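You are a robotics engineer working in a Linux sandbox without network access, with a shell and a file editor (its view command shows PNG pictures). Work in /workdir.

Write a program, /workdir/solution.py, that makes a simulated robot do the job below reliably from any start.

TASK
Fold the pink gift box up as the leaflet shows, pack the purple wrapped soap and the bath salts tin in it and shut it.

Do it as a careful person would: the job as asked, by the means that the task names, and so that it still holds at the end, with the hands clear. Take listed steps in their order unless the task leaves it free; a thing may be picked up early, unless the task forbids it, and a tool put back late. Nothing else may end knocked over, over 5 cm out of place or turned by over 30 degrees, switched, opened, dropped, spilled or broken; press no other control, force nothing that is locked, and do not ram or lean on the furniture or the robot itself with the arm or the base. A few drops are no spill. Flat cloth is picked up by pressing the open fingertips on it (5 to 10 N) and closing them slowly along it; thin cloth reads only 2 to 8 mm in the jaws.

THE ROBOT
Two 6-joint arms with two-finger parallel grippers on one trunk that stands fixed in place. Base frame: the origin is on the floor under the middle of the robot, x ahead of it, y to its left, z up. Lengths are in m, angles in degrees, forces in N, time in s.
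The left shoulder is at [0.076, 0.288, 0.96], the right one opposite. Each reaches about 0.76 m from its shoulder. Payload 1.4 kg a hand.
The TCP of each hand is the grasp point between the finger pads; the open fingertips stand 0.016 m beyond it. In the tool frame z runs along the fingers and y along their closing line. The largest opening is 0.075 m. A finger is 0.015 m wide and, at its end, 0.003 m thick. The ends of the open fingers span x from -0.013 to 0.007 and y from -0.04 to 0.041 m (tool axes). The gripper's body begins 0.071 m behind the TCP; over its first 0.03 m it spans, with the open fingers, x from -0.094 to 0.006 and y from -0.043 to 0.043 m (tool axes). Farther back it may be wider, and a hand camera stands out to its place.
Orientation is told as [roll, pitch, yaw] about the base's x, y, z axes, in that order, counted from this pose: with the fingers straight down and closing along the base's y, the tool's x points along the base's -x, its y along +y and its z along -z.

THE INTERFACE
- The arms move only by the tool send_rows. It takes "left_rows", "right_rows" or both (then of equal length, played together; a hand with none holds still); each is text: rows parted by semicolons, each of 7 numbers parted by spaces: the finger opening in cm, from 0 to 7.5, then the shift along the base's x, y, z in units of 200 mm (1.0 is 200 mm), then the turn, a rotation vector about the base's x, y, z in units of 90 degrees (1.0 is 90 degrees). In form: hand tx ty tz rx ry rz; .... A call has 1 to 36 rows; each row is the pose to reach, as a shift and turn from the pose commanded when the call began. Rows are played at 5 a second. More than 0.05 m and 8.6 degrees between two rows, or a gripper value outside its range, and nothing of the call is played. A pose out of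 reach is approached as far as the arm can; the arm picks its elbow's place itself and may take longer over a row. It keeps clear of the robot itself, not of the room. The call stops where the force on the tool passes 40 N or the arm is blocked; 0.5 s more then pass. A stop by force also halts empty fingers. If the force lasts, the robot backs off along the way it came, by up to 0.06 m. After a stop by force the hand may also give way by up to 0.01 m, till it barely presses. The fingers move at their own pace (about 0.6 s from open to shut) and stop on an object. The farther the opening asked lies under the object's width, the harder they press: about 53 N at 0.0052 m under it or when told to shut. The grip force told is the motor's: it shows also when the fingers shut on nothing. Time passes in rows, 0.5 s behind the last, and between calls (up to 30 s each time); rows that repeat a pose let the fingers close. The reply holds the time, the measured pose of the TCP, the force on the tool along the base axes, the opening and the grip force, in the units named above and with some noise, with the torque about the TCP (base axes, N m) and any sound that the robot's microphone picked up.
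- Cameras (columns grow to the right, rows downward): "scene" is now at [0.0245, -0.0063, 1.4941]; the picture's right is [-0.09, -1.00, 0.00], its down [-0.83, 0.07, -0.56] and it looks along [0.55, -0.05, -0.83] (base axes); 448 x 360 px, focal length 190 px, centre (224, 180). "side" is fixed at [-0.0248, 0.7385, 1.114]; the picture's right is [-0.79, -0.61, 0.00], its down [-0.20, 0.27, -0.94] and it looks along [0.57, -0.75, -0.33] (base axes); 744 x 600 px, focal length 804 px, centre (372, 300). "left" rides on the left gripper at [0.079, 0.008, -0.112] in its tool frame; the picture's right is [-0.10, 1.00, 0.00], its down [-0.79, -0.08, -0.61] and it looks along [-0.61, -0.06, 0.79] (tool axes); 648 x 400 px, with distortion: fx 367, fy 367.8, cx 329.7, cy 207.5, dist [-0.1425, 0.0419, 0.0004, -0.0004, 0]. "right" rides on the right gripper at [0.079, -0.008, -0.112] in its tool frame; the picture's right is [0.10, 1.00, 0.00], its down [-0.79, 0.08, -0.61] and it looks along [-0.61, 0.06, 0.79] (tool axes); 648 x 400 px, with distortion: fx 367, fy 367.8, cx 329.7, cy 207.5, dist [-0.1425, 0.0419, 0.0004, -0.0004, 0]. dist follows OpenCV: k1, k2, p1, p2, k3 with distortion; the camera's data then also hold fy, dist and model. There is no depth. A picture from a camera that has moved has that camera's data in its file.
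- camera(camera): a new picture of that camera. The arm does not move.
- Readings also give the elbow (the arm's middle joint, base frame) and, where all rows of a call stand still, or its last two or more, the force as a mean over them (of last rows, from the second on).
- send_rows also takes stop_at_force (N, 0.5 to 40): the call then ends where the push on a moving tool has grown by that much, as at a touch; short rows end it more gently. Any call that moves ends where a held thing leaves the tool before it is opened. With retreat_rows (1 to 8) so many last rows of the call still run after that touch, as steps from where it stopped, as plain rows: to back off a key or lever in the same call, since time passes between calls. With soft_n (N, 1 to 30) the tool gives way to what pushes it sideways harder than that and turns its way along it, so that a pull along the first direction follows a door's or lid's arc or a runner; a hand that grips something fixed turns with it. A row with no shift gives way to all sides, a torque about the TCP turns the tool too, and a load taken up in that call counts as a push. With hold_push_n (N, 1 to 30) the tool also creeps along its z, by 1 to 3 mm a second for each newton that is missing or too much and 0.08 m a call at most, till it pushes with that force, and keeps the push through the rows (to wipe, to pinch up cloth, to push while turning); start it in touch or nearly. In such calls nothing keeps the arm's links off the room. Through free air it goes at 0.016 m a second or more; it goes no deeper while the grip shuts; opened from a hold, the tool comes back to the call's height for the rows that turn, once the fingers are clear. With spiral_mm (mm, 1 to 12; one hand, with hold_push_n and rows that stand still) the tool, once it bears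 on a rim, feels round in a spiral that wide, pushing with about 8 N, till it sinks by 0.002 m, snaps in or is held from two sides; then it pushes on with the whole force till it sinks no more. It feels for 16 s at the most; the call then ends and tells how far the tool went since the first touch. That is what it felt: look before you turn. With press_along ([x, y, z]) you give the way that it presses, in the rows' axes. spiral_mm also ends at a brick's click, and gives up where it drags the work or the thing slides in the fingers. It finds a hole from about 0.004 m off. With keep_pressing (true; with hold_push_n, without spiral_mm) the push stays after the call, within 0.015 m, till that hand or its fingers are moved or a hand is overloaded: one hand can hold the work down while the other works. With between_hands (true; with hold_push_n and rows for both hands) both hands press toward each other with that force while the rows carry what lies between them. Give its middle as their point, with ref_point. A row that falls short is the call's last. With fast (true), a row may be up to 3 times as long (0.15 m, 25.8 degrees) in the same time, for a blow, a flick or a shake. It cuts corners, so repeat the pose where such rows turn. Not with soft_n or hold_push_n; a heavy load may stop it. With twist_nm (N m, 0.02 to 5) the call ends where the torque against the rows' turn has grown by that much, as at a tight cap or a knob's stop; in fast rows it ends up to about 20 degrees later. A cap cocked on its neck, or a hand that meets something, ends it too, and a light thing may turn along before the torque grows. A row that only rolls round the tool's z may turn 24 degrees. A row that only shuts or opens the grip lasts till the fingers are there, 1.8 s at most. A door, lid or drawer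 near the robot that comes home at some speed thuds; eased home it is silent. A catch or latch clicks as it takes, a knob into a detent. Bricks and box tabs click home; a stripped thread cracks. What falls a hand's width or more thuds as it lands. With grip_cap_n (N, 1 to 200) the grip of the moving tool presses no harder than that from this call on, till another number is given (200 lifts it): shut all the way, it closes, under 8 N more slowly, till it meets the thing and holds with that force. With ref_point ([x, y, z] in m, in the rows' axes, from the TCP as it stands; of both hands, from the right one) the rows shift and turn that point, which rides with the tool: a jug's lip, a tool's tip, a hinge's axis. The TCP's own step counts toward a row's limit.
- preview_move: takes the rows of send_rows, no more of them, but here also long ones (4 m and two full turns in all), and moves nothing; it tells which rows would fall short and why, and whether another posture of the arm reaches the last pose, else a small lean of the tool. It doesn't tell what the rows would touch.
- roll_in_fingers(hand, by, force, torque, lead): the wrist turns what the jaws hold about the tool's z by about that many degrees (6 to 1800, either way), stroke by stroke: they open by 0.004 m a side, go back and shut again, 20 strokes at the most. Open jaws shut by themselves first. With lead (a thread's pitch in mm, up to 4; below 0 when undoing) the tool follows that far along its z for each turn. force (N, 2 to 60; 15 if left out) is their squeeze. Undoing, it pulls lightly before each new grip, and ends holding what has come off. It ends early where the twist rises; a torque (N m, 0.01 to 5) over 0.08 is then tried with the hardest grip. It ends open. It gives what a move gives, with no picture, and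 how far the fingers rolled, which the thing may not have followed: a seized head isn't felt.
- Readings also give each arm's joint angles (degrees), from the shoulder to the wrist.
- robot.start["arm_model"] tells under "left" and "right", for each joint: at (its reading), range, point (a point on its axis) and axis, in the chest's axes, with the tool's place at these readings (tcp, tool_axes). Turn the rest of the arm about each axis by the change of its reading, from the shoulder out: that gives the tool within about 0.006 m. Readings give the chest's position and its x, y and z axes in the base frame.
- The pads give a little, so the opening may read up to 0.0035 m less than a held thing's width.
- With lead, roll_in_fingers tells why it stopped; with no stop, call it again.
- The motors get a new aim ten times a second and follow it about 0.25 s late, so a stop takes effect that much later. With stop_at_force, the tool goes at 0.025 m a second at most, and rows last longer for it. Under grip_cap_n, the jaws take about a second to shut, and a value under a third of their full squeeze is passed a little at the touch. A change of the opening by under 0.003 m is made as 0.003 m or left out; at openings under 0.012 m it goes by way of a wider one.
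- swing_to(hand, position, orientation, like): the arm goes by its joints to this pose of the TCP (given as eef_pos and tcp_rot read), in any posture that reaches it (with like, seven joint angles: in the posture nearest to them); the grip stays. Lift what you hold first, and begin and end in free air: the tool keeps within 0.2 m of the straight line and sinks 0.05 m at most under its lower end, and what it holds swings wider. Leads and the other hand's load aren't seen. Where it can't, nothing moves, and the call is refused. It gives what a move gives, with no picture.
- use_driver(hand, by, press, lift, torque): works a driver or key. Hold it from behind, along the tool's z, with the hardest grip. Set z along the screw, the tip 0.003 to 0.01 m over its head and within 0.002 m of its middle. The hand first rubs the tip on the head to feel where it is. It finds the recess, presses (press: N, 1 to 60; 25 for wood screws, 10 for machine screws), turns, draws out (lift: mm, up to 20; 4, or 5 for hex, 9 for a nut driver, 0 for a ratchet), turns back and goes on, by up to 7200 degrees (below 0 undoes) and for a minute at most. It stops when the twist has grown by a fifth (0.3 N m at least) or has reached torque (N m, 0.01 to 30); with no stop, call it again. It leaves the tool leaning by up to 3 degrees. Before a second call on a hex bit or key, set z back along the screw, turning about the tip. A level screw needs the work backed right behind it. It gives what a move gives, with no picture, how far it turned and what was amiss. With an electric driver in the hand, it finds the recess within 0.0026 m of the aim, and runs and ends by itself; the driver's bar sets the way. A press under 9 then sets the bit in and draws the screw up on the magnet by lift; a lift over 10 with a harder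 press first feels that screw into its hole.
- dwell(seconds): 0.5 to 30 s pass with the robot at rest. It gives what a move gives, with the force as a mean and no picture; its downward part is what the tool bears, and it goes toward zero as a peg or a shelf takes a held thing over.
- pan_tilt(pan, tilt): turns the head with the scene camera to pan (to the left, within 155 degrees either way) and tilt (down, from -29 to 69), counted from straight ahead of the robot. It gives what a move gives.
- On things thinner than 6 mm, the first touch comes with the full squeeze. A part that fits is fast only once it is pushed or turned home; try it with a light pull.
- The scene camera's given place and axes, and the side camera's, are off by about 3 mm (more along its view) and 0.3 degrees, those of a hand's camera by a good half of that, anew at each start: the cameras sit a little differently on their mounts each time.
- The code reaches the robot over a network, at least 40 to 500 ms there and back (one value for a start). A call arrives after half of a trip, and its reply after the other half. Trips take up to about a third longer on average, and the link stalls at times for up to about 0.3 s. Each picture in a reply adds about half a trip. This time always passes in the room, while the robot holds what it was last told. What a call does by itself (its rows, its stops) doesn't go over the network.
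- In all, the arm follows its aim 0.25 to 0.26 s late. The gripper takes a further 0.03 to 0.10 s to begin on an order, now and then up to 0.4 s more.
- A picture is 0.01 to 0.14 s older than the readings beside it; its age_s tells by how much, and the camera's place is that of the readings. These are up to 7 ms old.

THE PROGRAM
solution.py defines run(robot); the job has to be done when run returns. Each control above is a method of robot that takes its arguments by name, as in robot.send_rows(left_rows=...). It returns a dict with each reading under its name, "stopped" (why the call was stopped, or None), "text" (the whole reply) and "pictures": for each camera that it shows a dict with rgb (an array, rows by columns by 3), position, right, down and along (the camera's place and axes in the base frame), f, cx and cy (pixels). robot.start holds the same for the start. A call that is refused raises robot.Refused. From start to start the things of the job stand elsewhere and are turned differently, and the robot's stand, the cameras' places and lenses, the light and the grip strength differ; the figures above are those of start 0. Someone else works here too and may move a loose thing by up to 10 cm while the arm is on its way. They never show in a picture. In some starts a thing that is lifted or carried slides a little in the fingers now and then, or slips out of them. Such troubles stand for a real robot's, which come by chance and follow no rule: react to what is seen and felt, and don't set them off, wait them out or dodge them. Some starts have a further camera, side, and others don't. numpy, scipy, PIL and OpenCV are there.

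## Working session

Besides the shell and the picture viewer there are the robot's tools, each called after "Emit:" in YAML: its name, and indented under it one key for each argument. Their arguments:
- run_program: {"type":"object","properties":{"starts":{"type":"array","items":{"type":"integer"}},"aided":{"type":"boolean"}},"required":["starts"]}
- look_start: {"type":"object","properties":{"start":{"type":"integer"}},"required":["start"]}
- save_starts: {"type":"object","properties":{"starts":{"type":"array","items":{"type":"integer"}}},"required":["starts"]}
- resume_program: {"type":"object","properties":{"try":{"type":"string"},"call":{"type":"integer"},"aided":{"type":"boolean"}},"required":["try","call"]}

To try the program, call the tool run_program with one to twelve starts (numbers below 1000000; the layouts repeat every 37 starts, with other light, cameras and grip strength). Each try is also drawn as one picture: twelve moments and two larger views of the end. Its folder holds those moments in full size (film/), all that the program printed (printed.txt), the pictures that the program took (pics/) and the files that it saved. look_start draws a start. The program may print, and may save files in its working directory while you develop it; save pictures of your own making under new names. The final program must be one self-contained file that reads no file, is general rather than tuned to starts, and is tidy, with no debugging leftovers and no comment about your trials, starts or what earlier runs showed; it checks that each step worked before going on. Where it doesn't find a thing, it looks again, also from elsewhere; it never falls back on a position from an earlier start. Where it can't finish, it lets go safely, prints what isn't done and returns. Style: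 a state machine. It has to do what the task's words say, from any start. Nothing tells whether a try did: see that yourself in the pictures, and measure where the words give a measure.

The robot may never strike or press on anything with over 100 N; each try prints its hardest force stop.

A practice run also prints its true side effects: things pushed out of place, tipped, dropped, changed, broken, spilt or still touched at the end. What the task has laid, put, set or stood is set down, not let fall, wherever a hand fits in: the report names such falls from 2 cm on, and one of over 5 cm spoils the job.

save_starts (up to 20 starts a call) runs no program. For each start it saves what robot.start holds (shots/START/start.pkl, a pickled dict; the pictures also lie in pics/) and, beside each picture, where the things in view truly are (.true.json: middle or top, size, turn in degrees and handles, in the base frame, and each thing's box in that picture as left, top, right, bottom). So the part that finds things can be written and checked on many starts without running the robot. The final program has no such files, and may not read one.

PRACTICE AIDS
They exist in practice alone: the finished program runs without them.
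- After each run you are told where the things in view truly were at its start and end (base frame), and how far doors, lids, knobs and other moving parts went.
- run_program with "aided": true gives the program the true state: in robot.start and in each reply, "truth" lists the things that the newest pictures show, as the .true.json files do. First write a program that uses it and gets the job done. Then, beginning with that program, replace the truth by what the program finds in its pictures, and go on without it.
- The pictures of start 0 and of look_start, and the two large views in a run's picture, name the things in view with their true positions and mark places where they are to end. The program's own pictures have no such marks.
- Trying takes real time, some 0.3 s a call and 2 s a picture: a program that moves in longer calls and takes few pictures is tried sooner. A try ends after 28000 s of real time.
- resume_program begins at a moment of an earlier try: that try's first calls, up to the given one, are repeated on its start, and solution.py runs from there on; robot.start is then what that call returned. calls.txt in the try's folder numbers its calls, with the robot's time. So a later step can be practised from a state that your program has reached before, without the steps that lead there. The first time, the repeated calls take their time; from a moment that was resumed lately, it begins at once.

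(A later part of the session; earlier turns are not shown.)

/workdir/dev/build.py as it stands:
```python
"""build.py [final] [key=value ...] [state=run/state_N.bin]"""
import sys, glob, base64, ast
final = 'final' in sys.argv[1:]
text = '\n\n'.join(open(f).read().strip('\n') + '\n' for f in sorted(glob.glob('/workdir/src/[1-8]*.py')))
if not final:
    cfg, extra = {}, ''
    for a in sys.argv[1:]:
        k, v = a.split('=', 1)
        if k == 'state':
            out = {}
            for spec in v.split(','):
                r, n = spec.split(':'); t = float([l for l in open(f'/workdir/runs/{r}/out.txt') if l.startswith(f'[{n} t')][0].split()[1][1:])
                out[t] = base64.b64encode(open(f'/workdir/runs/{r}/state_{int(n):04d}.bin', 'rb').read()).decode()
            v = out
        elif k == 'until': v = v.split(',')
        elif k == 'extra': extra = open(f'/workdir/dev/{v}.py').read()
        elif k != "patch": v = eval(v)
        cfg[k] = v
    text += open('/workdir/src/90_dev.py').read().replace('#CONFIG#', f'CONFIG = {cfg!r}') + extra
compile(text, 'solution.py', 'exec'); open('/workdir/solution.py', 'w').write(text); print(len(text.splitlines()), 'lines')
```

```bash
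cd /workdir; export OMP_NUM_THREADS=1 OPENBLAS_NUM_THREADS=1; python3 dev/build.py moves=2 time=3600; (timeout 560 python3 dev/dry2.py 22 > /tmp/dry_a.txt 2>&1 &) ; (timeout 560 python3 dev/dry2.py noisy 11 > /tmp/dry_b.txt 2>&1 &); cat src/70_skills.py
```

```text
2698 lines
# ---------------------------------------------------------------- holding and moving the box
# A skill gives plans: the ways of its worker and its holder, then those of later steps that should suit the same place.
# An option o has a flip (which finger is the inner one), a tilt along its crease and a place y (mm) on it.

FLIPS = (1, -1)
TILTS = (-30, -15, 0, 15, 30)


def astride(H, o, plane, point, at=TIP):
    """The tool in a plane that stands on the crease H, with its point at on point (mm outward + 1j mm upward)."""
    F, tilt = bend(plane)[:3, :3], way(o.tilt)
    z, y = -(tilt.real * F[:, 0] + tilt.imag * F[:, 1]), o.flip * F[:, 2]
    R = H[:3, :3] @ np.array([np.cross(y, z), y, z]).T
    return frame(R, apply(H, np.array([point.real, o.y, point.imag]) * MM) - R @ at)


def inner_tip(o, opening):
    return TIP + EY * o.flip * opening / 2


def tip_at(R, point):
    return frame(R, point - R @ TIP)


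@functools.cache
def postures():
    return [(lean, turn(np.radians(lean) * np.array([d.real, d.imag, 0])) @ turn(EZ * roll) @ DOWN)
            for lean in (0, 14, 28, 40, 52) for d in way(np.arange(16 if lean else 1) * 22.5) for roll in np.arange(12) * np.pi / 6]


def fingertip_options():
    """Orientations, in the box's frame, for pushing with the shut fingertips."""
    return [SimpleNamespace(R=R, cost=lean / 300) for lean, R in postures()]


def side_options(sides, places, tilts=(-40, -20, 0, 20, 40)):
    """Grips on side walls. Places and tilts count toward the lid."""
    options = choices(side=sides, flip=FLIPS, tilt=tilts, y=places)
    for o in options:
        o.cost, rearward = abs(o.tilt) / 200, CREASES[o.side][1, 1]
        o.tilt, o.y = o.tilt * rearward, o.y * rearward
    return options


def flat_options(places, cost=0.0):
    """Holds with both fingertips on card that lies on the table, at these places along the box."""
    options = choices(side=[None], roll=range(0, 360, 30), lean=(-40, -20, 0, 20, 40), y=places)
    for o in options:
        o.cost = cost + abs(o.lean) / 150
    return options


def on_side(box, o):
    return astride(box.hinge(o.side), o, box.angle[o.side], 30 * way(box.angle[o.side]))


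def on_flat(box, o):
    R = box.place[:3, :3] @ turn(EZ * np.radians(o.roll)) @ turn(EY * np.radians(o.lean)) @ DOWN
    return tip_at(R, box.point(0, o.y, 1.5))


def hold_ways(options, boxes, opening=0.026):
    """Ways to take hold of the box, to keep it while it passes through these states, and to let go."""
    def trace(o):
        poses = [(on_side if o.side else on_flat)(box, o) for box in boxes]
        o.support = apply(poses[0], TIP)
        return [backed(pose, 0.045) if o.side else raised(pose, 0.06) for pose in (poses[0], poses[-1])] + poses

    return Ways(options, trace, [boxes[0], boxes[-1], *boxes], opening, touch=(*SIDES, 'base', 'lid'))


def press_on(bench, o, opening, force):
    bench.approach(o.arm, raised(on_flat(bench.box, o), 0.06), opening)
    o.arm.go(raised(on_flat(bench.box, o), 0.01), step=0.015)
    o.arm.go(on_flat(bench.box, o), Key(push=-force * EZ), step=0.004)


def take_hold(bench, o, pose_on, opening=0.028):
    bench.approach(o.arm, backed(pose_on(bench.box, o), 0.045), opening)
    o.arm.go(pose_on(bench.box, o), step=0.012, hold=1)
    o.arm.settle(1, 0.0015)
    o.arm.go(Key(opening=0.0), hold=3)


def let_go(arm, opening=0.022, distance=0.05):
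    arm.go(Key(opening=opening, push=NONE), hold=2, grip_cap_n=200)
    arm.go(arm.chain.way_out(arm.aim(), distance), step=0.015)


def trimmed(trim, arm):
    """What to add to a push, so that the fingertip gets nearer to its aim than it did with this trim."""
    return np.clip(trim + arm.miss() * [120, 120, 300], -4, 4)


def servo(arm, key):
    """Moves to a key, and trims its push till the fingertip is there."""
    trim = NONE
    for _ in range(5):
        arm.go(key._replace(push=key.push + trim), step=0.004)
        if np.linalg.norm(arm.miss()) < 0.003:
            break
        trim = trimmed(trim, arm)


class Carry:
    """Slides the box over the table, by a side wall or else under the open fingertips."""

    @staticmethod
    def grips(bench):
        """The kinds of hold that the box offers, the surer one first."""
        box = bench.box
        sides = [name for name in SIDES if box.angle[name] > 60]
        if sides:
            yield hold_ways(side_options(sides, (0,), np.arange(-40, 41, 20) - box.angle['base'] / 2), [box])
        if all(gift.spot is None for gift in bench.gifts):
            yield hold_ways(flat_options((190 if box.angle['base'] > 10 else 0,)), [box], 0.075)

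    @staticmethod
    @contextlib.contextmanager
    def following(bench, arm):
        """Takes it that the box goes with the hand, however far that gets."""
        held = inv(arm.pose()) @ bench.box.place
        try:
            yield arm.aim()
        finally:
            bench.box = bench.box.at(levelled(arm.pose() @ held))

    def do(self, bench, o):
        arm = o.arm
        if o.side:
            take_hold(bench, o, on_side)
            with self.following(bench, arm) as pose:
                arm.go(*(raised(move @ pose, 0.003) for move in o.moves), o.moves[-1] @ pose, step=0.015, turn_step=3.5, carrying=True)
            let_go(arm)
        else:
            press_on(bench, o, 0.075, 9)
            with self.following(bench, arm) as pose:
                drags = np.diff([apply(move @ pose, TIP) for move in o.moves], axis=0)
                arm.go(*(Key(move @ pose, push=-9 * EZ + 3 * drag / (np.linalg.norm(drag) + 0.003))
                         for move, drag in zip(o.moves[1:], drags)), step=0.012, turn_step=2.5, hold=1)
            arm.go(Key(arm.pose(), push=-4 * EZ), Key(push=NONE), raised(arm.pose(), 0.07), step=0.015)


# ---------------------------------------------------------------- folding

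class Stroke:
    """Pins the card with one fingertip and folds a flap with the other.

    A low flap is pinched by its edge, and rises as the hand leans. It springs back by more than half, but after a stroke
    or two it is steep enough to slide on the pad, and the closing finger sweeps it over.
    """
    # Length of the flap, places along it, and how far it must go over in order to rest where it should.
    FLAPS = {'side': (51.2, (-36, -12, 12, 36), 145), 'wing': (43.4, (-12, 0, 12), 166), 'flap': (42.4, (-24, 0, 24), 108)}
    # The hand's outward lean (its dip) when the outer fingertip grazes the table, and when it is beyond the table's edge.
    GRAZE, BEYOND = 2.8, 8
    PATIENCE = 14

    def __init__(self, name):
        self.name, self.label = name, f'fold the {name}'
        self.length, self.places, self.top = self.FLAPS[name.split()[-1]]

    def edge(self, angle, behind):
        """The flap's edge as seen from a pin that is so far behind the crease (mm outward + 1j mm upward)."""
        return (self.length - 1.5j) * way(angle) + behind - 1.5j

    def behind(self, angle, opening):
        return opening - self.edge(angle, 0).real

    @staticmethod
    def rest(angle):
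        """Where a flap comes to rest that was folded so far."""
        return 0.62 * (angle - 10)

    def lift(self, start, dip, most, behind):
        """Steps of the flap's angle, the hand's lean and its opening (mm), while the edge sticks to the pad."""
        angles = np.linspace(start, start + 75, 151)
        edges = self.edge(angles, behind)
        leans = np.degrees(np.angle(edges) - np.arcsin(np.clip((edges[0] * way(dip)).imag / np.abs(edges), -1, 1)))
        return np.c_[angles, leans, (edges * way(-leans)).real][leans <= most][::-10][::-1]

    def sweep(self, start, most, behind):
        """The same while the edge slides up the pad, till at last the fingertip bears on the flap's back."""
        steps = []
        for angle in np.linspace(start, self.top, int(max(self.top - start, 0) / 5) + 2):
            lean = np.clip(angle - 80, 0, most)
            opening = (self.edge(angle, behind) * way(-lean)).real
            if angle > 90 + lean:
                opening = (behind * way(angle).imag + 1.5 + 1.5 * way(angle).real) / way(angle - lean).imag
            if steps and (opening < 7 or angle > 90 + lean and abs(opening * way(lean) - behind) < 13):
                break
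            steps.append((angle, lean, opening))
        return np.array(steps)

    def pinned(self, box):
        """The box once the pin has pressed the card onto the table."""
        return box.bent({'lid': 0, 'base': box.angle['base'] + box.angle['lid']}).rocked(1) if parent(self.name) == 'lid' else box

    def pin(self, box):
        return -23 * EZ - 4 * box.hinge(self.name)[:3, 0]

    def key(self, box, o, lean, opening, height=0, wider=0):
        pose = astride(box.hinge(self.name), o, 90 + lean, -o.behind - 0.3 * wider + 1.5j, inner_tip(o, (opening + wider) * MM))
        return Key(backed(pose, height * MM), (opening + wider) * MM)

    def opened(self, box, o, height=0):
        """The open hand astride the flap."""
        opening = self.edge(box.angle[self.name], o.behind).real
        return self.key(box, o, -o.dip, opening, height, min(74.5 - opening, 18))

    def hovering(self, box, o):
        return self.opened(box, o, 32 + self.edge(box.angle[self.name], 0).imag)

    def plans(self, bench):
        box, mosts = self.pinned(bench.box), (20, 28, 36, 44)
        start, H = box.angle[self.name], box.hinge(self.name)
        in_vain = [o for name, angle, o in bench.strokes if name == self.name and angle > start - 2]
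        behind, dips = min(52, self.behind(start, 64)), (0,) if start > 20 else (self.GRAZE, self.BEYOND)
        paths = {(dip, most): self.sweep(start, most, behind) if start > 25 else self.lift(start, dip, most, behind)
                 for dip in dips for most in mosts}

        def trace(o):
            o.behind, path = behind, paths[o.dip, o.most]
            gain = self.rest(path[-1, 0]) - start
            o.cost = abs(o.tilt) / 150 + abs(o.y) / 500 + o.most / 1000 + 0.5 * (o.dip == self.GRAZE and start < 12)
            o.cost += (self.top - path[-1, 0]) / 60 if start > 25 else np.interp(gain, (2, 5, 9, 17), (3, 0.6, 0.3, 0))
            o.cost += sum(0.1 * (o.dip == old.dip == self.GRAZE) + 0.03 * (o.y == old.y) for old in in_vain)
            pin, near, far = (apply(H, np.array([(x - behind, o.y + y, 0) for y in (-7, 7)]) * MM) for x in (0, 60, 76))
            o.support = [pin.mean(0), far.mean(0)] if o.dip == self.GRAZE else pin
            if o.dip == self.BEYOND:
                o.void = near
            return [self.hovering(bench.box, o).pose, *(self.key(box, o, *path[i, 1:]).pose for i in (0, len(path) // 2, -1))]

        return [[Ways(choices(flip=FLIPS, tilt=TILTS, y=self.places, dip=dips, most=mosts), trace, [bench.box, box, box, box], 0.065,
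                      skip=family(self.name) | {parent(self.name)}, press=self.pin(box), avoid=[old.joints[-1] for old in in_vain])]]

    def felt(self, box, o):
        """The hand's lean, and how far its pin is behind the crease (mm), as the arm's readings have them."""
        pose = inv(box.hinge(self.name)) @ o.arm.pose()
        return np.degrees(np.arctan2(pose[0, 2], -pose[2, 2])), -apply(pose, inner_tip(o, o.arm.width()))[0] / MM

    def pin_down(self, box, o, aim):
        """Sets the pin on the card. A grazing fingertip is trimmed till it is on the table, yet light enough to slide."""
        arm, lean = o.arm, -o.dip
        arm.go(self.opened(box, o, 8)._replace(push=NONE), step=0.015, hold=1)
        arm.settle(1, 0.002)
        arm.contact = inner_tip(o, arm.opening)
        arm.go(self.opened(box, o), Key(push=self.pin(box)), step=0.004)
        if arm.miss()[2] < -0.006:
            raise Setback('the fingertip does not reach the card')
        o.behind += np.clip(self.felt(box, o)[1] - o.behind, -6, 7)
        NOTE('down', self, o, box)
        for _ in range(4 if o.dip == self.GRAZE else 0):
            error = aim - self.felt(box, o)[0]
            if abs(error) > 0.6:
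                lean += np.clip(error, -0.9, 0.9)
                arm.go(self.key(box, o, lean, arm.opening / MM))
        return lean

    def squeeze(self, box, o, steps, **options):
        """Moves through steps of lean and opening while the pad bears on the edge with a force that the pin can hold."""
        o.arm.contact = inner_tip(o, steps[0][1] * MM)
        keys = [self.key(box, o, lean, opening)._replace(opening=(opening - 7) * MM) for lean, opening in steps]
        o.arm.go(*keys, step=0.02, turn_step=8, grip_cap_n=10, **options)

    def do(self, bench, o):
        arm = o.arm
        bench.approach(arm, *self.hovering(bench.box, o)[:2])
        box, start = self.pinned(bench.box), bench.box.angle[self.name]
        bench.strokes.append((self.name, start, o))
        lean = self.pin_down(box, o, bench.random.uniform(-1.9, -1.3))
        bench.expect({self.name: start}, high=50)
        if start < 42:
            self.squeeze(box, o, [(lean, self.edge(start if o.dip else 52, o.behind).real)], hold=4 if o.dip else 7)
            NOTE('seize', self, o, box)
        if start >= 42 or not o.dip and arm.width() / MM < self.edge(48, o.behind).real:
            path = self.sweep(max(start, 65), o.most, o.behind)
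            arm.contact = inner_tip(o, path[:, 2].mean() * MM)
            arm.go(*(self.key(box, o, *step) for step in path[:, 1:]), step=0.02, turn_step=8, hold=2, grip_cap_n=200)
        else:
            o.behind = np.clip(self.behind(start, arm.width() / MM), o.behind - 5, o.behind + 5)
            path = self.lift(start, o.dip, o.most, o.behind)
            self.squeeze(box, o, path[1:, 1:], hold=1)
        top, lean, opening = path[-1]
        NOTE(f'top {top:.0f}', self, o, box)
        bench.expect({self.name: max(start, self.rest(top))}, high=20)
        bench.rig.wait(15 if top > self.top - 15 else 4)
        back = np.linspace((lean, opening), (min(lean, 12), min(self.edge(start, o.behind).real + 15, 74)), 7)[1:]
        # The pin lifts slowly at first, or the springing card might rock the box over.
        arm.go(*(self.key(box, o, *step) for step in back), Key(push=NONE),
               *(self.key(box, o, *back[-1], height) for height in (*range(2, 15, 2), 70)))


class Ear:
    """One hand holds the opposite side, or else pins the card, while the other turns an ear in."""
    PATIENCE = 6

    def __init__(self, name, top):
        self.name, self.top, self.label = name, top, f'fold the {name}'

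    def on_ear(self, box, o, angle=None):
        angle = box.angle[self.name] if angle is None else angle
        return astride(box.hinge(self.name), o, angle, 44 * way(angle))

    def plans(self, bench):
        box, up = bench.box, np.sign(bench.box.hinge(self.name)[2, 1])
        angles = np.linspace(box.angle[self.name], self.top, 6)

        def trace(o):
            poses = [self.on_ear(box, o, angle) for angle in angles]
            # The finger that ends between the ear and the side needs room there, and more if its broad half is toward the crease.
            broad = poses[0][:3, 0] @ (box.hinge(self.name) @ bend(angles[0]))[:3, 0] > 0
            from_crease = 44 + 26 / np.tan(np.radians(o.tilt * up)) - (15 if broad else 6.5)
            o.cost = abs(o.tilt * up - 85) / 100 + float(shortfall((from_crease * way(self.top).imag - 9) / 3))
            return [backed(poses[0], 0.045), *poses]

        worker = Ways(choices(flip=FLIPS, tilt=up * np.array([55, 65, 75, 85, 95, 105, 115]), y=[3 * up]), trace, [box] * 7, 0.02,
                      skip=(self.name, parent(self.name)))
        holds = side_options([opposite(parent(self.name))], (-25, 0, 20)) + flat_options((0, 200), 0.45)
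        return [[worker, hold_ways(holds, [box])]]

    def do(self, bench, o, holder):
        if holder.side:
            take_hold(bench, holder, on_side)
        else:
            press_on(bench, holder, 0.028, 12)
        take_hold(bench, o, self.on_ear, 0.024)
        box, rest = bench.box, 0.56 * self.top
        bench.expect({self.name: rest}, high=20)
        o.arm.go(*(self.on_ear(box, o, angle) for angle in np.linspace(box.angle[self.name], self.top, 30)[1:]), hold=1)
        bench.rig.wait(15)
        o.arm.go(*(self.on_ear(box, o, angle) for angle in np.linspace(self.top, rest, 12)[1:]))
        let_go(o.arm, 0.02)
        let_go(holder.arm)


def tuck_in(arm, pose_at):
    """Squeezes the rolled front wall, which brings its tabs over their slots, and drags them in with the sliding pads."""
    for height in (24, 12, 24, 8, 22):
        arm.go(Key(pose_at(height), 0.018, NONE), step=0.004, hold=1, grip_cap_n=200)
        arm.go(Key(opening=0.0), hold=5)
        if arm.width() < 0.012:
            before = arm.pose()[2, 3]
            arm.go(Key(push=-20 * EZ), hold=1)
            for force in (16, 10, 6):
                arm.go(Key(), hold=3, grip_cap_n=force)
            arm.go(Key(arm.pose(), push=NONE))
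            if arm.pose()[2, 3] < before - 0.006:
                return


class RollFront:
    """Raises the front wall and rolls it over the ears, in one sweep of a fingertip.

    A step is the inner fingertip's place (mm), the hand's plane, its opening (mm) and its push, all round the front crease.
    """
    label, PATIENCE = 'roll the front wall in', 7
    ROLLED = dict(zip(FRONT, (90, 76, 103)))
    SPRUNG = [dict(zip(FRONT, (wall, curl, curl))) for wall in (25, 47, 68) for curl in (5, 28, 52, 85)]
    NARROWING = (-25 + 24j, 90, 25, 0), (-19 + 24j, 90, 18, 0)

    @staticmethod
    def curled(box):
        return box.angle['wall top'] + box.angle['inner wall'] > 70

    @staticmethod
    def over(curl, nearer=0):
        reach, opening = (np.interp(curl, (0, 45, 105, 120, 150), values) for values in ((36, 36, 36, 37, 44), (0, 55, 55, 52, 37)))
        return 51.1j + 6.7 * way(90 + curl / 2) + (reach - nearer - 3j) * way(90 + curl), 90, opening, 5j * way(90 + curl)

    @staticmethod
    def cupping(wall, off=0, back=0):
        """The outer fingertip is behind a curled wall, and the inner one on the curl."""
        plane = max(45, wall - 12)
        outer = (np.interp(wall - plane, (3, 12), (44, 37)) - (3 + off) * 1j) * way(wall) + back * way(plane)
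        return outer + (48 + off) * way(plane + 90), plane, 45 + off, 2.5j * way(wall) * (not off)

    def steps(self, box):
        """The steps that get behind the wall, those that raise it most of the way, and those that bring its top over."""
        wall = box.angle['front wall']
        if self.curled(box):
            return ([self.cupping(wall, 6, back) for back in (50, 20, 0)], [self.cupping(a) for a in np.linspace(wall, 78, 5)],
                    [self.cupping(a) for a in (84, 91)])
        # A top that has been bent before gives way sooner than the wall, so it is pushed nearer to its crease.
        curl, nearer = max(box.angle['wall top'] + box.angle['inner wall'], 0), 14 * (wall > 25)
        spot = 51.1 + 6.7 * way(curl / 2) + (32.2 - nearer - 3j) * way(curl)
        up = [(spot * way(a), 55 + 35 * max(0, a - 30) / 60, 0, 2.2j * way(a + curl)) for a in range(15, 91, 15)]
        return ([(point, 55, 0, 0) for point in (150 + 60j, 135 + 40j, 115 + 14j, 88 + 8j)], up[:5],
                up[5:] + [self.over(a, nearer * min(1, 1.7 - a / 75)) for a in np.linspace(curl + 15, 90, 6)])

    @staticmethod
    def key(H, o, point, plane, opening, push):
        pose = astride(H, o, plane, point, inner_tip(o, (opening + 3) * MM))
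        return Key(pose, opening * MM, H[:3, :3] @ [np.real(push), 0, np.imag(push)])

    def plans(self, bench):
        box, (under, up, over) = bench.box, self.steps(bench.box)
        sweep = [under[0], under[-1], up[2], over[0], self.over(60), self.over(105), (-10 + 10j, 90, 7, 0)]

        def trace(o):
            o.cost = abs(o.tilt) / 60 + abs(o.y) / 150
            return [self.key(box.hinge('front wall'), o, *step).pose for step in sweep]

        worker = Ways(choices(flip=FLIPS, tilt=TILTS, y=(-30, -15, 0, 15, 30)), trace, [box] * len(sweep), 0.045,
                      skip=(*FRONT, *FRONT_EARS, 'base'))
        holds = side_options(SIDES, (0, 10, 20))
        for o in holds:
            o.cost += max(72 - box.angle[opposite(o.side)], 0) / 8 * (box.angle[opposite(o.side)] < box.angle[o.side])
        rolling = [box.bent({**dict.fromkeys(SIDES + FRONT_EARS, 89), **dict(zip(FRONT, (90, curl, 8)))}) for curl in (0, 15, 30, 55, 90)]
        return [[worker, hold_ways(holds, [box, box.bent({'base': 10}), *rolling])]]

    def do(self, bench, o, holder):
        """The held side leans out, so that the rising wall gets under its ear, and is then stood up for the roll."""
        def place():
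            return levelled(other.pose() @ inv(other.aim()) @ offset @ box.place)

        def keys(*steps):
            return [self.key(box.at(place()).hinge('front wall'), o, *step) for step in steps]

        arm, other, curled = o.arm, holder.arm, self.curled(bench.box)
        take_hold(bench, holder, on_side)
        bench.box = bench.box.bent({holder.side: 85 if curled else 73})
        other.go(Key(on_side(bench.box, holder), push=-2 * EZ), step=0.005)
        bench.approach(arm, *self.key(bench.box.hinge('front wall'), o, *self.steps(bench.box)[0][0])[:2])
        box, level, offset = bench.box, other.aim(), other.aim() @ inv(other.pose())
        under, up, over = self.steps(box)
        bench.expect({**self.ROLLED, **dict.fromkeys(FRONT_EARS + SIDES, 88)},
                     *({**dict.fromkeys(FRONT_EARS + SIDES, 77), **front} for front in self.SPRUNG),
                     {name: box.angle[name] for name in FRONT + FRONT_EARS + SIDES}, low=-10, high=10)
        under = keys(*under[1:])
        if box.angle['front wall'] < 20:
            other.go(box.bent({'base': 10}).frames['base'] @ inv(box.frames['base']) @ level, turn_step=3, hold=1)
        arm.go(*under, step=0.012)
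        other.go(level, Key(push=-10 * EZ), turn_step=3)
        arm.go(*keys(*up), step=0.008)
        other.go(on_side(box.bent({holder.side: 89}), holder) @ inv(on_side(box, holder)) @ level, turn_step=3)
        arm.go(*keys(*over), step=0.008, hold=1)
        if arm.miss() @ box.place[:3, 1] > 0.012 + 0.013 * curled:
            raise Setback('the front wall is stuck')
        for curl in (105, 120, 135, 150):
            for push in (-5j, -1.5 - 5j, -2.5 - 8j, -2.5 - 8j, -3.5 - 11j, -3.5 - 11j, -4.5 - 14j, -5.5 - 17j):
                arm.go(*keys((*self.over(curl)[:3], push if curl < 130 else 1j * push.imag)), step=0.008, hold=1)
                short = -arm.miss()[2]
                if short < 0.005:
                    break
                arm.go(*keys((*self.over(curl - 25)[:3], -1.5 - 2j)), step=0.008)
            if short > 0.009:
                raise Setback('the front wall does not get over the ears')
        arm.go(*keys(*self.NARROWING), step=0.004, hold=1)
        bench.box = bench.box.at(place())
        tuck_in(arm, lambda height: LockFront.pose(bench.box, o, -3.4 + height * 1j))
        let_go(arm, 0.03, 0.085)
        let_go(other)


class LockFront:
    """Presses on the rolled wall till its tabs are home. While they have not clicked, it is squeezed first."""
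    label, PATIENCE = 'click the front wall home', 7

    @staticmethod
    def pose(box, o, point):
        return astride(box.hinge('front wall'), o, 90, point)

    def plans(self, bench):
        def trace(o):
            o.cost, o.support = abs(o.tilt) / 50, bench.box.point(0, -67, 0)
            return [self.pose(bench.box, o, -4 + height * 1j) for height in (90, 55, 12)]

        return [[Ways(choices(flip=FLIPS, tilt=TILTS, y=[0]), trace, [bench.box] * 3, 0.03, skip=FRONT + FRONT_EARS)]]

    def do(self, bench, o):
        def pose(point):
            return self.pose(bench.box, o, point)

        arm, across = o.arm, bench.box.place[:3, 1]
        bench.approach(arm, pose(-4 + 90j), 0.036)
        bench.expect(dict.fromkeys(FRONT, 90), RollFront.ROLLED, *RollFront.SPRUNG, low=-20, high=20)
        if bench.rig.clicks < 2:
            arm.go(pose(-4 + 60j), pose(-3.4 + 24j), step=0.012, hold=1)
            arm.settle()
            tuck_in(arm, lambda height: pose(-3.4 + height * 1j))
            bench.box = bench.box.at(shift((apply(arm.pose(), TIP) - bench.box.point(0, -68.1, 0)) @ across * across) @ bench.box.place)
            arm.go(Key(opening=0.024), hold=2, grip_cap_n=200)
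        arm.go(pose(-4 + 74j), step=0.015, hold=1)
        arm.go(Key(opening=0.0), hold=3)
        arm.go(pose(-5 + 57j), step=0.005, hold=1)
        arm.settle()
        arm.go(pose(-5 + 53j), step=0.003)
        for force in (10, 20):
            arm.go(Key(push=-force * EZ), hold=2)
        arm.go(Key(push=NONE), pose(-5 + 100j))
        bench.pressed += 1


class RaiseBack:
    """Folds the back wall up by pinning the lid and tipping the rest over onto it. The lid stays flat for its own folds."""
    label, PATIENCE = 'fold the back wall up', 7

    @staticmethod
    def tipped(box, angle):
        return box.bent({'base': angle, 'back wall': 0, 'lid': 0})

    def pushing(self, box, o, angle, off=0):
        R = box.place[:3, :3] @ turn(-EX * np.radians(0.4 * angle)) @ o.R
        return tip_at(R, self.tipped(box, angle).behind('front wall', 0, -107.5, off))

    @staticmethod
    def pinning(box, o, height=0):
        return tip_at(box.place[:3, :3] @ o.R, box.point(0, 200, 1.5 + height, 'lid'))

    def plans(self, bench):
        box = bench.box
        angles = np.linspace(box.angle['base'] + box.angle['back wall'], 90, 5)

        def pin(o):
            o.support = box.point(0, 200, 0)
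            return [self.pinning(box, o, 60), self.pinning(self.tipped(box, 90), o)]

        worker = Ways(fingertip_options(), lambda o: [self.pushing(box, o, angles[0], 25), *(self.pushing(box, o, a) for a in angles)],
                      [self.tipped(box, a) for a in (angles[0], *angles)], 0.0, touch=FRONT)
        return [[worker, Ways(fingertip_options()[::2], pin, [box, self.tipped(box, 90)], 0.0, touch=('lid',))]]

    def do(self, bench, o, holder):
        arm, other = o.arm, holder.arm
        bench.approach(other, self.pinning(bench.box, holder, 60), 0.0)
        box = bench.box
        start = box.angle['base'] + box.angle['back wall']
        states = [box.bent({'back wall': box.angle['back wall'] * t, 'lid': box.angle['lid'] * t}) for t in (1, 0.7, 0.4, 0)]
        other.go(self.pinning(box, holder, 8), step=0.02)
        other.go(*(self.pinning(state, holder) for state in states), Key(push=-15 * EZ), step=0.005)
        bench.box = self.tipped(box, start)
        bench.approach(arm, self.pushing(box, o, start, 25), 0.0)
        box = bench.box
        bench.fixed['back wall'] = 0
        bench.expect({'base': 50, 'lid': 1}, {'base': 0, 'back wall': 40, 'lid': 3}, low=-20, high=20)

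        def key(angle):
            return Key(self.pushing(box, o, angle), push=self.tipped(box, angle).frames['base'][:3, 1] * (3.5 + 3.5 * angle / 90))

        arm.go(*(key(angle) for angle in np.linspace(start, 90, 10)), step=0.01)
        if np.linalg.norm(arm.miss()) < 0.03:
            servo(arm, key(91))
        bench.rig.wait(25)
        arm.go(*(Key(self.pushing(box, o, angle), push=NONE) for angle in (80, 65, 50, 40)), self.pushing(box, o, 40, 30), step=0.01)
        other.go(Key(push=NONE), self.pinning(box, holder, 60), step=0.02)


class SetDown:
    """Stands the tipped box on its base again."""
    label, PATIENCE = 'stand the box on its base', 5

    @staticmethod
    def states(box, count):
        return [box.rocked(share) for share in np.linspace(box.angle['base'] / (box.angle['base'] + box.angle['back wall']), 0, count)]

    def plans(self, bench):
        return [[hold_ways(side_options(SIDES, (-20, 0), (-45, -35, -25, -15)), self.states(bench.box, 3))]]

    def do(self, bench, o):
        take_hold(bench, o, on_side)
        states = self.states(bench.box, 8)
        bench.fixed['base'], bench.box = 0, states[-1]
        bench.expect({name: bench.box.angle[name] for name in ('back wall', 'lid')}, states[0].angle, low=-20, high=10)
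        o.arm.go(*(on_side(state, o) for state in states[1:]), turn_step=3, hold=1)
        let_go(o.arm)
```

```bash
cd /workdir; cat src/60_bench.py
```

```text
# ---------------------------------------------------------------- keeping track of the box

WOBBLE = 0.002, 0.5
RANGES = {name: (-6, 120) for name in PANELS}


def convincing(fit):
    return fit.count > 50 and fit.share > 0.6 and not fit.missed


class Bench:
    """The workplace: the arms, the furniture, the box as it was last seen, and the looking that keeps them known."""

    def __init__(self, rig):
        self.rig, self.arms, self.planner = rig, rig.arms, None
        self.box, self.gifts = Box(np.eye(4)), gifts()
        # Hinges that rest on the table or are locked, and the ranges of those that were moved since the last look.
        self.fixed, self.unsure, self.guesses = dict(self.box.angle), {}, []
        self.pressed, self.hunted, self.latest, self.strokes = 0, None, self.arms['left'], []
        self.random = np.random.default_rng(0)

    def survey(self, pan):
        """Finds the furniture and the box with the head's camera."""
        self.rig.call('pan_tilt', pan=pan, tilt=57)
        view = self.rig.picture()
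        table, sure_of_table = find_table(view)
        leaflet, sure_of_leaflet = find_leaflet(view, table)
        view.hide(leaflet_corners(leaflet), 1)
        tray, sure_of_tray = find_tray(view, table)
        states = [self.box, *self.box.rockings()[:2], *self.guesses[:2]]
        fit, state = max(((find_box(view, state, table), state) for state in states), key=lambda pair: pair[0].score)
        if min(sure_of_table, sure_of_leaflet, sure_of_tray) > 0.3:
            self.planner = Planner(self.rig, table, leaflet, tray)
            self.planner.things.update({gift.name: gift.block(gift.place) for gift in self.gifts if gift.place is not None and gift.spot is None})
        if not self.planner or fit.count < 40 or fit.share < 0.4:
            raise Setback('the table, the leaflet, the tray or the box is not to be seen')
        self.guesses = [other for other in states + self.guesses[2:12] if other is not state]
        self.adopt(state.at(fit.box.place))

    def adopt(self, box):
        """Takes this for the state of the box. Unless it is propped, its base or its back wall lies on the table."""
        down, up = sorted(('base', 'back wall'), key=box.angle.get)
        self.fixed[down] = 0
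        for name in (down, up) if box.propped() else (up,) if box.angle[up] > 12 else ():
            self.fixed.pop(name, None)
        self.box = box.bent(self.fixed)

    def boxes(self):
        """The states of the box that a hand must keep clear of."""
        return [self.box, *(guess.at(self.box.place) for guess in self.guesses[:1])]

    def travel(self, arm, pose, opening=None):
        """Takes an arm through free air to a pose. The fingers move only there, lest they catch the card."""
        arm.chain, arm.contact, self.latest = arm.calibrated or arm.chain, TIP, arm
        opening = arm.opening if opening is None else opening
        path = self.planner.path(arm, pose, max(opening, arm.width()), self.boxes())
        keys = [Key(pose, push=NONE) for pose in arm.chain.poses(path)]
        if arm.load is not None:
            return arm.go(*keys, step=0.02, carrying=True)
        if abs(opening - arm.opening) > 0.001:
            keys += [Key(opening=opening)] * 3
        arm.go(*keys, step=0.04, turn_step=7.5, grip_cap_n=200)
        if opening < 0.001 and arm.width() > 0.0015:
            arm.withdraw()
            raise Setback('the fingers have caught on something')
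        if (arm.adrift or np.linalg.norm(arm.miss()) > 0.015) and self.planner.free_room(arm, arm.goal[None], opening, self.boxes())[0] > 0.8:
            arm.swing(pose)

    def park(self, *arms):
        for arm in arms:
            if steps_in(gap(arm.aim(), HOME[arm.hand]), 0.03, 10) > 1:
                self.travel(arm, HOME[arm.hand])

    def release(self):
        """Sets down what a hand carries, and backs both hands away from the card, the one that holds it last."""
        for arm in (self.latest, self.other(self.latest)):
            with contextlib.suppress(Setback):
                if arm.load is not None and arm.width() > 0.03:
                    arm.go(raised(arm.aim(), TABLE + 0.006 - apply(arm.aim(), arm.load.grid())[:, 2].min()), step=0.005, stop_at_force=8)
            arm.load = None
            if self.planner and (arm.push.any() or self.planner.free_room(arm, arm.joints()[None], arm.width(), self.boxes())[0] < 1):
                arm.withdraw()

    def clear_hands(self):
        for arm in self.arms.values():
            with contextlib.suppress(Setback):
                self.park(arm)

    def locked(self):
        """Whether the front wall stands and both its tabs have clicked, or it has borne pressing thrice. It then holds the sides too."""
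        if self.box.angle['front wall'] < 80:
            self.rig.clicks = self.pressed = 0
        if self.rig.clicks + self.pressed < 3 or not self.pressed:
            return False
        self.fixed.update(zip(FRONT, (89.5, 86, 93)), **dict.fromkeys(FRONT_EARS, 90), **dict.fromkeys(SIDES, 89))
        self.box = self.box.bent(self.fixed)
        return True

    def holds(self, gift):
        x, y, _ = np.abs(apply(inv(self.box.place), gift.place[:3, 3]))
        return x < 0.06 and y < 0.045

    def find(self, gift):
        """Looks for a gift, each time from where the likeliest of the places not yet seen show best."""
        def near(place, spread):
            return np.exp(-np.sum((spots - place[:3, 3])[:, :2] ** 2, 1) / (2 * spread ** 2)) * (0.03 / spread) ** 2

        things, self.hunted = self.planner.things, gift
        things.pop(gift.name, None)
        spots = apply(self.planner.edge, patch(np.arange(0.02, 0.48, 0.025), np.arange(-0.6, 0.6, 0.025))) + 0.023 * EZ
        odds = near(things['tray'].pose, 0.045) + 0.2 * near(things['tray'].pose, 0.12) + 0.1 * near(self.box.place, 0.15) + 0.001
        if gift.place is not None:
            odds += 5 * near(gift.place, 0.015) + near(gift.place, 0.06) + near(self.box.place, 0.04)
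        gift.place = gift.spot = None
        for _ in range(16):
            spot, likely = spots[odds.argmax()], np.argsort(-odds)[:60]
            plans = [view for arm in self.arms.values() if arm.calibrated for view in self.viewpoints(arm, spot, 0.2, 0.34, 20)]
            if not plans:
                odds *= 1 - 0.4 * near(shift(spot), 0.03)
                continue
            view = self.take(max(plans, key=lambda view: 3 * np.average(self.shows(view, spots[likely]), weights=odds[likely])
                                 - 0.12 * view.distance))
            odds *= 1 - 0.9 * self.shows(view, spots)
            found = gift.find([view], spot, 0.25)
            if found is not None and gift.place is None and self.shows(view, found[None, :3, 3])[0] < 0.5:
                gift.place, odds = found, odds + 5 * odds.max() * near(found, 0.015)
            elif found is not None:
                gift.place, self.hunted = found, None
                if self.holds(gift):
                    gift.spot = apply(inv(self.box.place), found[:3, 3])
                else:
                    things[gift.name] = gift.block(found)
                return
        gift.place = None
        raise Setback(f'the {gift.name} is not to be seen')

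    def shows(self, view, spots):
        """How well a view would show a gift at each of these spots: from 0 to 1."""
        pixels, depth = view.project(spots[:, None] + ring(0.04, 10))
        unhidden = self.box.cast(view.pose[:3, 3], view.rays(pixels.reshape(-1, 2)))[0].reshape(depth.shape) * depth < 1
        rays = view.pose[:3, 3] - spots
        steep = np.clip(0.3 + rays[:, 2] / np.linalg.norm(rays, axis=1), 0, 1)
        return np.mean(view.read(view.clear, pixels) * unhidden * (depth > 0.05), 1) ** 3 * steep

    def other(self, arm):
        return self.arms[OTHER[arm.hand]]

    def hinges(self, free=3.0):
        """How far each hinge may be from the angle that it is believed to have."""
        return {name: 8.0 if name in self.unsure else 0.7 if name in self.fixed else free for name in PANELS}

    def expect(self, angles, *guesses, low=-30, high=30):
        """Notes the angles that hinges should have after a step, and others that they may have if it failed."""
        for name, angle in angles.items():
            self.fixed.pop(name, None)
            self.unsure[name] = max(min(angle + low, self.box.angle[name] - 6), -6), angle + high
        self.box, self.guesses = self.box.bent(angles), [self.box.bent(guess) for guess in guesses]

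    def doubt(self, names):
        """Has the next look measure anew the hinges that carry these panels, unless they are fixed."""
        carriers = [name for name in PANELS if family(name) & set(names) and name not in self.fixed]
        self.expect({name: self.box.angle[name] for name in carriers})

    def approach(self, arm, pose, opening):
        """Brings a hand near the card, makes sure that the card is still there, and corrects the arm by what it sees."""
        self.travel(arm, pose, opening)
        self.glance(arm)

    def glance(self, arm):
        """An arm that twice running fails to see the box where it should is calibrated anew."""
        view = arm.picture()
        fit = refine([view], self.box, 0.0015, self.hinges(1.5), WOBBLE)
        if fit.share < 0.65:
            wider = refine([view], self.box, 0.0015, self.hinges(1.5), (0.01, 1.5), (40, 28, 18, 10, 5, 3))
            fit = wider if wider.share > 0.65 and wider.count > 30 else fit
        arm.misses = arm.misses + 1 if fit.expected > 40 and fit.share < 0.45 else 0
        if arm.misses:
            if arm.misses % 2 == 0:
                arm.calibrated = None
            self.doubt(fit.missed)
            raise Setback('the box is not as it was')
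        arm.chain = arm.chain.adjusted(0, fit.views[0].pose @ inv(view.pose))
        self.box = fit.box.bent(self.fixed)

    def viewpoints(self, arm, target, near=0.17, far=0.32, count=40):
        """Postures in free air from which the arm's camera sees a point, and the views from them."""
        draw, n = self.random.uniform, 30 * count
        lean = np.radians(draw(0, 45, n)) * way(draw(0, 360, n))
        R = (Rotation.from_rotvec(np.c_[lean.real, lean.imag, np.zeros(n)]) * Rotation.from_rotvec(draw(0, 2 * np.pi, (n, 1)) * EZ)).as_matrix() @ DOWN
        spot = apply(arm.lens, np.c_[draw(-0.35, 0.35, n), draw(-0.35, -0.05, n), np.ones(n)] * draw(near, far, (n, 1)))
        poses = np.tile(np.eye(4), (n, 1, 1))
        poses[:, :3, :3], poses[:, :3, 3] = R, target - np.einsum('nij,nj->ni', R, spot)
        joints, ease = arm.chain.ease(poses)
        joints = joints[(ease > 0.5) & (poses[:, 2, 3] > TABLE + 0.09)][:3 * count]
        if len(joints):
            joints = joints[self.planner.free_room(arm, joints, 0.075, self.boxes()) > 1.2][:count]
        return [self.view_from(arm, posture) for posture in joints]

    @staticmethod
    def view_from(arm, joints):
        view = copy.copy(arm.sight)
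        view.arm, view.joints, view.pose = arm, joints, arm.chain.poses(joints)[0] @ arm.lens
        view.distance = np.abs(joints - arm.goal) @ [1, 1, 1, 0.5, 0.5, 0.3]
        return view

    def take(self, plan):
        """Takes the picture that a planned view stands for."""
        if plan.distance > 0.01:
            self.travel(plan.arm, plan.arm.chain.poses(plan.joints)[0], 0.0)
        return plan.arm.picture()

    def calibrate(self, arm):
        """Fits the offsets of an arm's joints, its place and its camera's mount to pictures of the box."""
        self.park(self.other(arm))
        seen, tried, values = [], [], np.zeros(18)
        for _ in range(40):
            target = self.box.rim[self.random.integers(len(RIM.point))] * 0.4 + self.box.rim.mean(0) * 0.6
            plans = self.viewpoints(arm, target, *((0.17, 0.32) if seen else (0.27, 0.38)))
            if not plans or len(tried) == 14:
                continue
            plan = max(plans, key=lambda view: min(len(view.edges(self.box, 3).depth), 45 if seen else 999) / 30 - 0.15 * view.distance
                       + min((np.linalg.norm((view.joints - joints) * [2, 2, 2, 1, 1, 0.5]) for joints in tried), default=0))
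            tried.append(plan.joints)
            fit = self.register(self.take(plan), 0.03 if len(seen) > 1 else 0.07)
            if fit.count > 50 and fit.share > 0.65:
                seen.append(fit)
                values, misfits = fit_arm(arm, seen, values, self.box.place[:3, 3])
                if np.sum(misfits < 3) >= 8:
                    arm.calibrated = arm.chain
                    return
        arm.chain, arm.lens = arm.nominal, arm.mount
        raise Setback(f'the {arm.hand} arm could not be calibrated')

    def register(self, view, reach):
        """Fits the pose of a view that may be far off to the box."""
        found = copy.copy(view)
        found.pose = self.box.place @ inv(relocate([view], self.box, reach, 12).place) @ view.pose
        fits = [refine([start], self.box, 1e-5, self.hinges(1.0), (0.02, 4), (30, 20, 12, 8, 5, 3)) for start in (view, found)]
        return max(fits, key=lambda fit: fit.score)

    def look(self):
        """Takes pictures, each from where it tells the most, till the box is known again."""
        arms, views, known = [arm for arm in self.arms.values() if arm.calibrated], [], 0
        for arm in arms:
            arm.chain = arm.calibrated
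        wanted = np.r_[0.001, 0.001, 0.007, np.radians([1.5 if name in self.unsure else 4 for name in PANELS])]
        prior = np.diag(spreads(0.02, self.hinges(), WOBBLE)[:OWN] ** -2.0)
        for attempt in range(6):
            panels = numbers(self.unsure or PANELS)
            moved = np.isin(RIM.panel, panels)
            plans = [self.view_from(arm, arm.goal) for arm in arms if not views]
            plans += [view for arm in arms for view in self.viewpoints(arm, self.box.rim[moved].mean(0) * 0.6 + self.box.rim.mean(0) * 0.4, count=20)]
            if not plans:
                continue
            gains = [foreseen(view, self.box, WOBBLE) for view in plans]
            doubts = [np.sqrt(np.diag(np.linalg.inv(prior + known + gain))) for gain, _ in gains]
            worth = [np.log(min(count, 130) + 1) - np.log(np.maximum(doubt / wanted, 1)).sum() - 0.12 * view.distance - 0.3 * (view.distance > 0.01)
                     + sum(0.5 * np.log(min(np.isin(view.edges(guess, 3).panel, panels).sum(), 25) + 1) for guess in self.boxes()[1:])
                     for view, doubt, (_, count) in zip(plans, doubts, gains)]
            views = views[-3:] + [self.take(plans[np.argmax(worth)])]
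            known = known * 0.7 + gains[np.argmax(worth)][0]
            fit = self.explain(views)
            if fit.count > 50 and fit.share > 0.6:
                surprises = {name: RANGES[name] for name in set(PANELS) - {*self.unsure, *self.fixed, 'base'}
                             if abs(fit.box.angle[name] - self.box.angle[name]) > 12}
                self.unsure.update(surprises)
                self.adopt(fit.box)
                settled = not surprises and all(fit.doubt[name] < 2.5 for name in self.unsure)
                if (convincing(fit) or attempt > 2) and (settled or attempt > 1):
                    self.unsure, self.guesses = {}, []
                    return
        raise Setback('the box is lost')

    def explain(self, views):
        """The state of the box that agrees best with the views."""
        def polished(box, slide=0.005):
            return refine(views, box, slide, self.hinges(), WOBBLE)

        def scanned(fit, ranges):
            box = fit.box
            for name in PANELS:
                if name in ranges:
                    box = scan(fit.views, box, name, *ranges[name])
            return max(fit, polished(box), key=lambda fit: fit.score)

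        best, moving = polished(self.box), set().union(*map(family, self.unsure)) if len(self.unsure) < 3 else ()
        guesses = sorted(self.guesses, key=lambda guess: -sum(view.agreement(guess.at(best.box.place)) for view in best.views))
        for reach, swing in ((0, 0), (0.03, 12), (0.13, 45)):
            for box in [self.box, *(guess.at(self.box.place) for guess in guesses[:3]), *(self.box.rockings() if reach else ())]:
                fit = scanned(polished(relocate(views, box, reach, swing, skip=moving) if reach else box), self.unsure)
                best = max(best, fit, key=lambda fit: fit.score)
            if best.missed and best.share > 0.5:
                best = scanned(best, {name: RANGES[name] for name in best.missed if name not in ('base', 'wall top', *self.fixed)})
            if convincing(best):
                break
        return best


def fit_arm(arm, fits, values, centre):
    """Sets the arm's calibration by the fitted poses of its views; gives the values and each view's misfit."""
    def use(x):
        arm.chain = arm.nominal.adjusted(x[:6], shift(x[12:15]) @ about(centre, x[15:]))
        arm.lens = frame(turn(x[9:12]), x[6:9]) @ arm.mount

    def misfits(x):
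        use(x)
        return np.einsum('nij,nj->ni', weights, [gap(fit.views[0].pose, pose) for fit, pose in zip(fits, arm.chain.poses(joints) @ arm.lens)])

    joints, prior = np.array([fit.views[0].joints for fit in fits]), np.repeat([0.05, 0.05, 0.002, 0.005, 0.012, 0.015], 3)
    unmodelled = np.diag(np.repeat([0.0008, 0.003], 3) ** 2)
    weights = np.array([np.linalg.inv(np.linalg.cholesky(fit.covariance[OWN:, OWN:] + unmodelled)) for fit in fits])
    values = least_squares(lambda x: np.r_[misfits(x).ravel(), x / prior], values, loss='soft_l1', f_scale=2, x_scale=prior).x
    return values, np.sqrt(np.mean(misfits(values) ** 2, 1))
```

```bash
cd /workdir; sleep 150; cat /tmp/dry_a.txt /tmp/dry_b.txt; grep -E "==|PRINT|CRASH" /tmp/dry/22/out.txt | tail -8 | cut -c1-200; grep -E "==|PRINT|CRASH" /tmp/dry/11/out.txt | tail -8 | cut -c1-200
```

```text
11 edge 0.30 yaw -4 [440 t1582 c100 carries 13 works 28 ['The box is folded, packed and shut.'] 
[306 t1109 c123] == WORK fold the flap left flip=1 tilt=0 y=0 dip=8 most=20 behind=21.60 cost=0.13
[314 t1137 c123] == WORK fold the flap left flip=1 tilt=0 y=0 dip=8 most=20 behind=23.61 cost=0.18
[322 t1164 c123] == WORK fold the flap left flip=1 tilt=0 y=0 dip=0 most=20 behind=28.38 cost=0.05
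[330 t1204 c127] == CARRY for stand the box on its base left side=left side flip=1 tilt=5.00 y=-0.00 cost=0.03 -> 468,313,776 yaw 123.5 ba
[337 t1223 c128] == WORK stand the box on its base left side=right side flip=-1 tilt=-15.00 y=0.00 cost=0.16
[347 t1258 c140] == CARRY for pack the purple wrapped soap left side=right side flip=-1 tilt=0.00 y=0.00 cost=0.00 -> 425,46,721 yaw 169.1 fw=
[355 t1287 c148] == WORK pack the purple wrapped soap right roll=180 lean=0 cant=6 cost=1.11 hand=right half=1 end=-90
[373 t1355 c152] == WORK pack the bath salts tin right roll=160 lean=-12 cant=0 cost=0.13 hand=right half=-1.00 end=180
[339 t1235 c80] == CARRY for pack the purple wrapped soap left side=right side flip=-1 tilt=0.00 y=0.00 cost=0.00 -> 437,98,721 yaw 170.1 fw=
[347 t1258 c85] == CARRY for pack the purple wrapped soap left side=left side flip=1 tilt=-0.00 y=-0.00 cost=0.00 -> 419,105,721 yaw 170.9 fw
[354 t1276 c86] == WORK pack the purple wrapped soap right roll=180 lean=-12 cant=6 cost=1.29 hand=right half=1 end=-90
[372 t1344 c93] == CARRY for pack the bath salts tin left side=left side flip=1 tilt=-0.00 y=-0.00 cost=0.00 -> 401,220,722 yaw 171.0 fw
[382 t1376 c95] == WORK pack the bath salts tin left roll=80 lean=-25 cant=0 cost=0.21 hand=left half=-1.00 end=180
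[398 t1427 c98] == WORK shut the lid left cost=0.15 | right flip=1 tilt=-15 y=0 cost=0.19
[435 t1543 c100] == finish
[440 t1582 c100] PRINT The box is folded, packed and shut.
```

```bash
cd /workdir; cat /tmp/dry_a.txt; for d in runs/10[2-6]_*; do k=${d##*start}; echo "$(basename $d) L$((k % 37)) $(tail -1 $d/out.txt | cut -c1-20) $(grep PRINT $d/out.txt | tail -1 | cut -d']' -f2 | cut -c1-70)"; done
```

```text
22 edge 0.26 yaw 29 [431 t1571 c157 carries 13 works 27 ['The box is folded, packed and shut.'] 
102_start18 L18 [340 t1026 c80] END  
103_start16 L16 [471 t1318 c40] END  
104_start16 L16 [384 t1126 c31] END  
105_start16 L16 [597 t2002 c178] END  PRINT The box is folded, packed and shut.
105_start18 L18 [627 t2244 c557] END  PRINT Not done: fold the right wing and all that follows.
105_start2 L2 [1017 t3069 c408] EN  PRINT The box is folded, packed and shut.
105_start23 L23 [939 t2982 c299] END  PRINT Not done: shut the lid and all that follows.
105_start25 L25 [859 t2716 c363] END  PRINT Not done: pack the purple wrapped soap and all that follows.
105_start27 L27 [587 t1864 c212] END  PRINT The box is folded, packed and shut.
105_start29 L29 [619 t2033 c223] END  PRINT The box is folded, packed and shut.
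105_start30 L30 [581 t1947 c181] END  PRINT The box is folded, packed and shut.
105_start31 L31 [571 t1979 c256] END  PRINT The box is folded, packed and shut.
105_start32 L32 [590 t1930 c233] END  PRINT The box is folded, packed and shut.
105_start35 L35 [705 t2271 c346] END  PRINT The box is folded, packed and shut.
105_start6 L6 [623 t2098 c347] END  PRINT The box is folded, packed and shut.
106_start18 L18 [529 t1809 c426] END  PRINT Not done: fold the right wing and all that follows.
106_start2 L2 [641 t2073 c220] END  PRINT The box is folded, packed and shut.
106_start23 L23 [662 t2185 c177] END  PRINT The box is folded, packed and shut.
106_start25 L25 [571 t1870 c181] END  PRINT The box is folded, packed and shut.
106_start36 L36 [633 t2026 c198] END  PRINT The box is folded, packed and shut.
106_start40 L3 [985 t3096 c594] END  PRINT Not done: shut the lid and all that follows.
106_start44 L7 [624 t2000 c220] END  PRINT The box is folded, packed and shut.
106_start45 L8 [934 t2657 c385] END  PRINT Not done: shut the lid and all that follows.
106_start48 L11 [763 t2650 c374] END  PRINT Not done: shut the lid and all that follows.
106_start57 L20 [561 t1814 c246] END  PRINT Not done: pack the bath salts tin and all that follows.
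106_start61 L24 [18 t23 c8] END 419,  PRINT Not done: finding the box and all that follows.
106_start70 L33 [610 t2192 c195] END  PRINT The box is folded, packed and shut.
```

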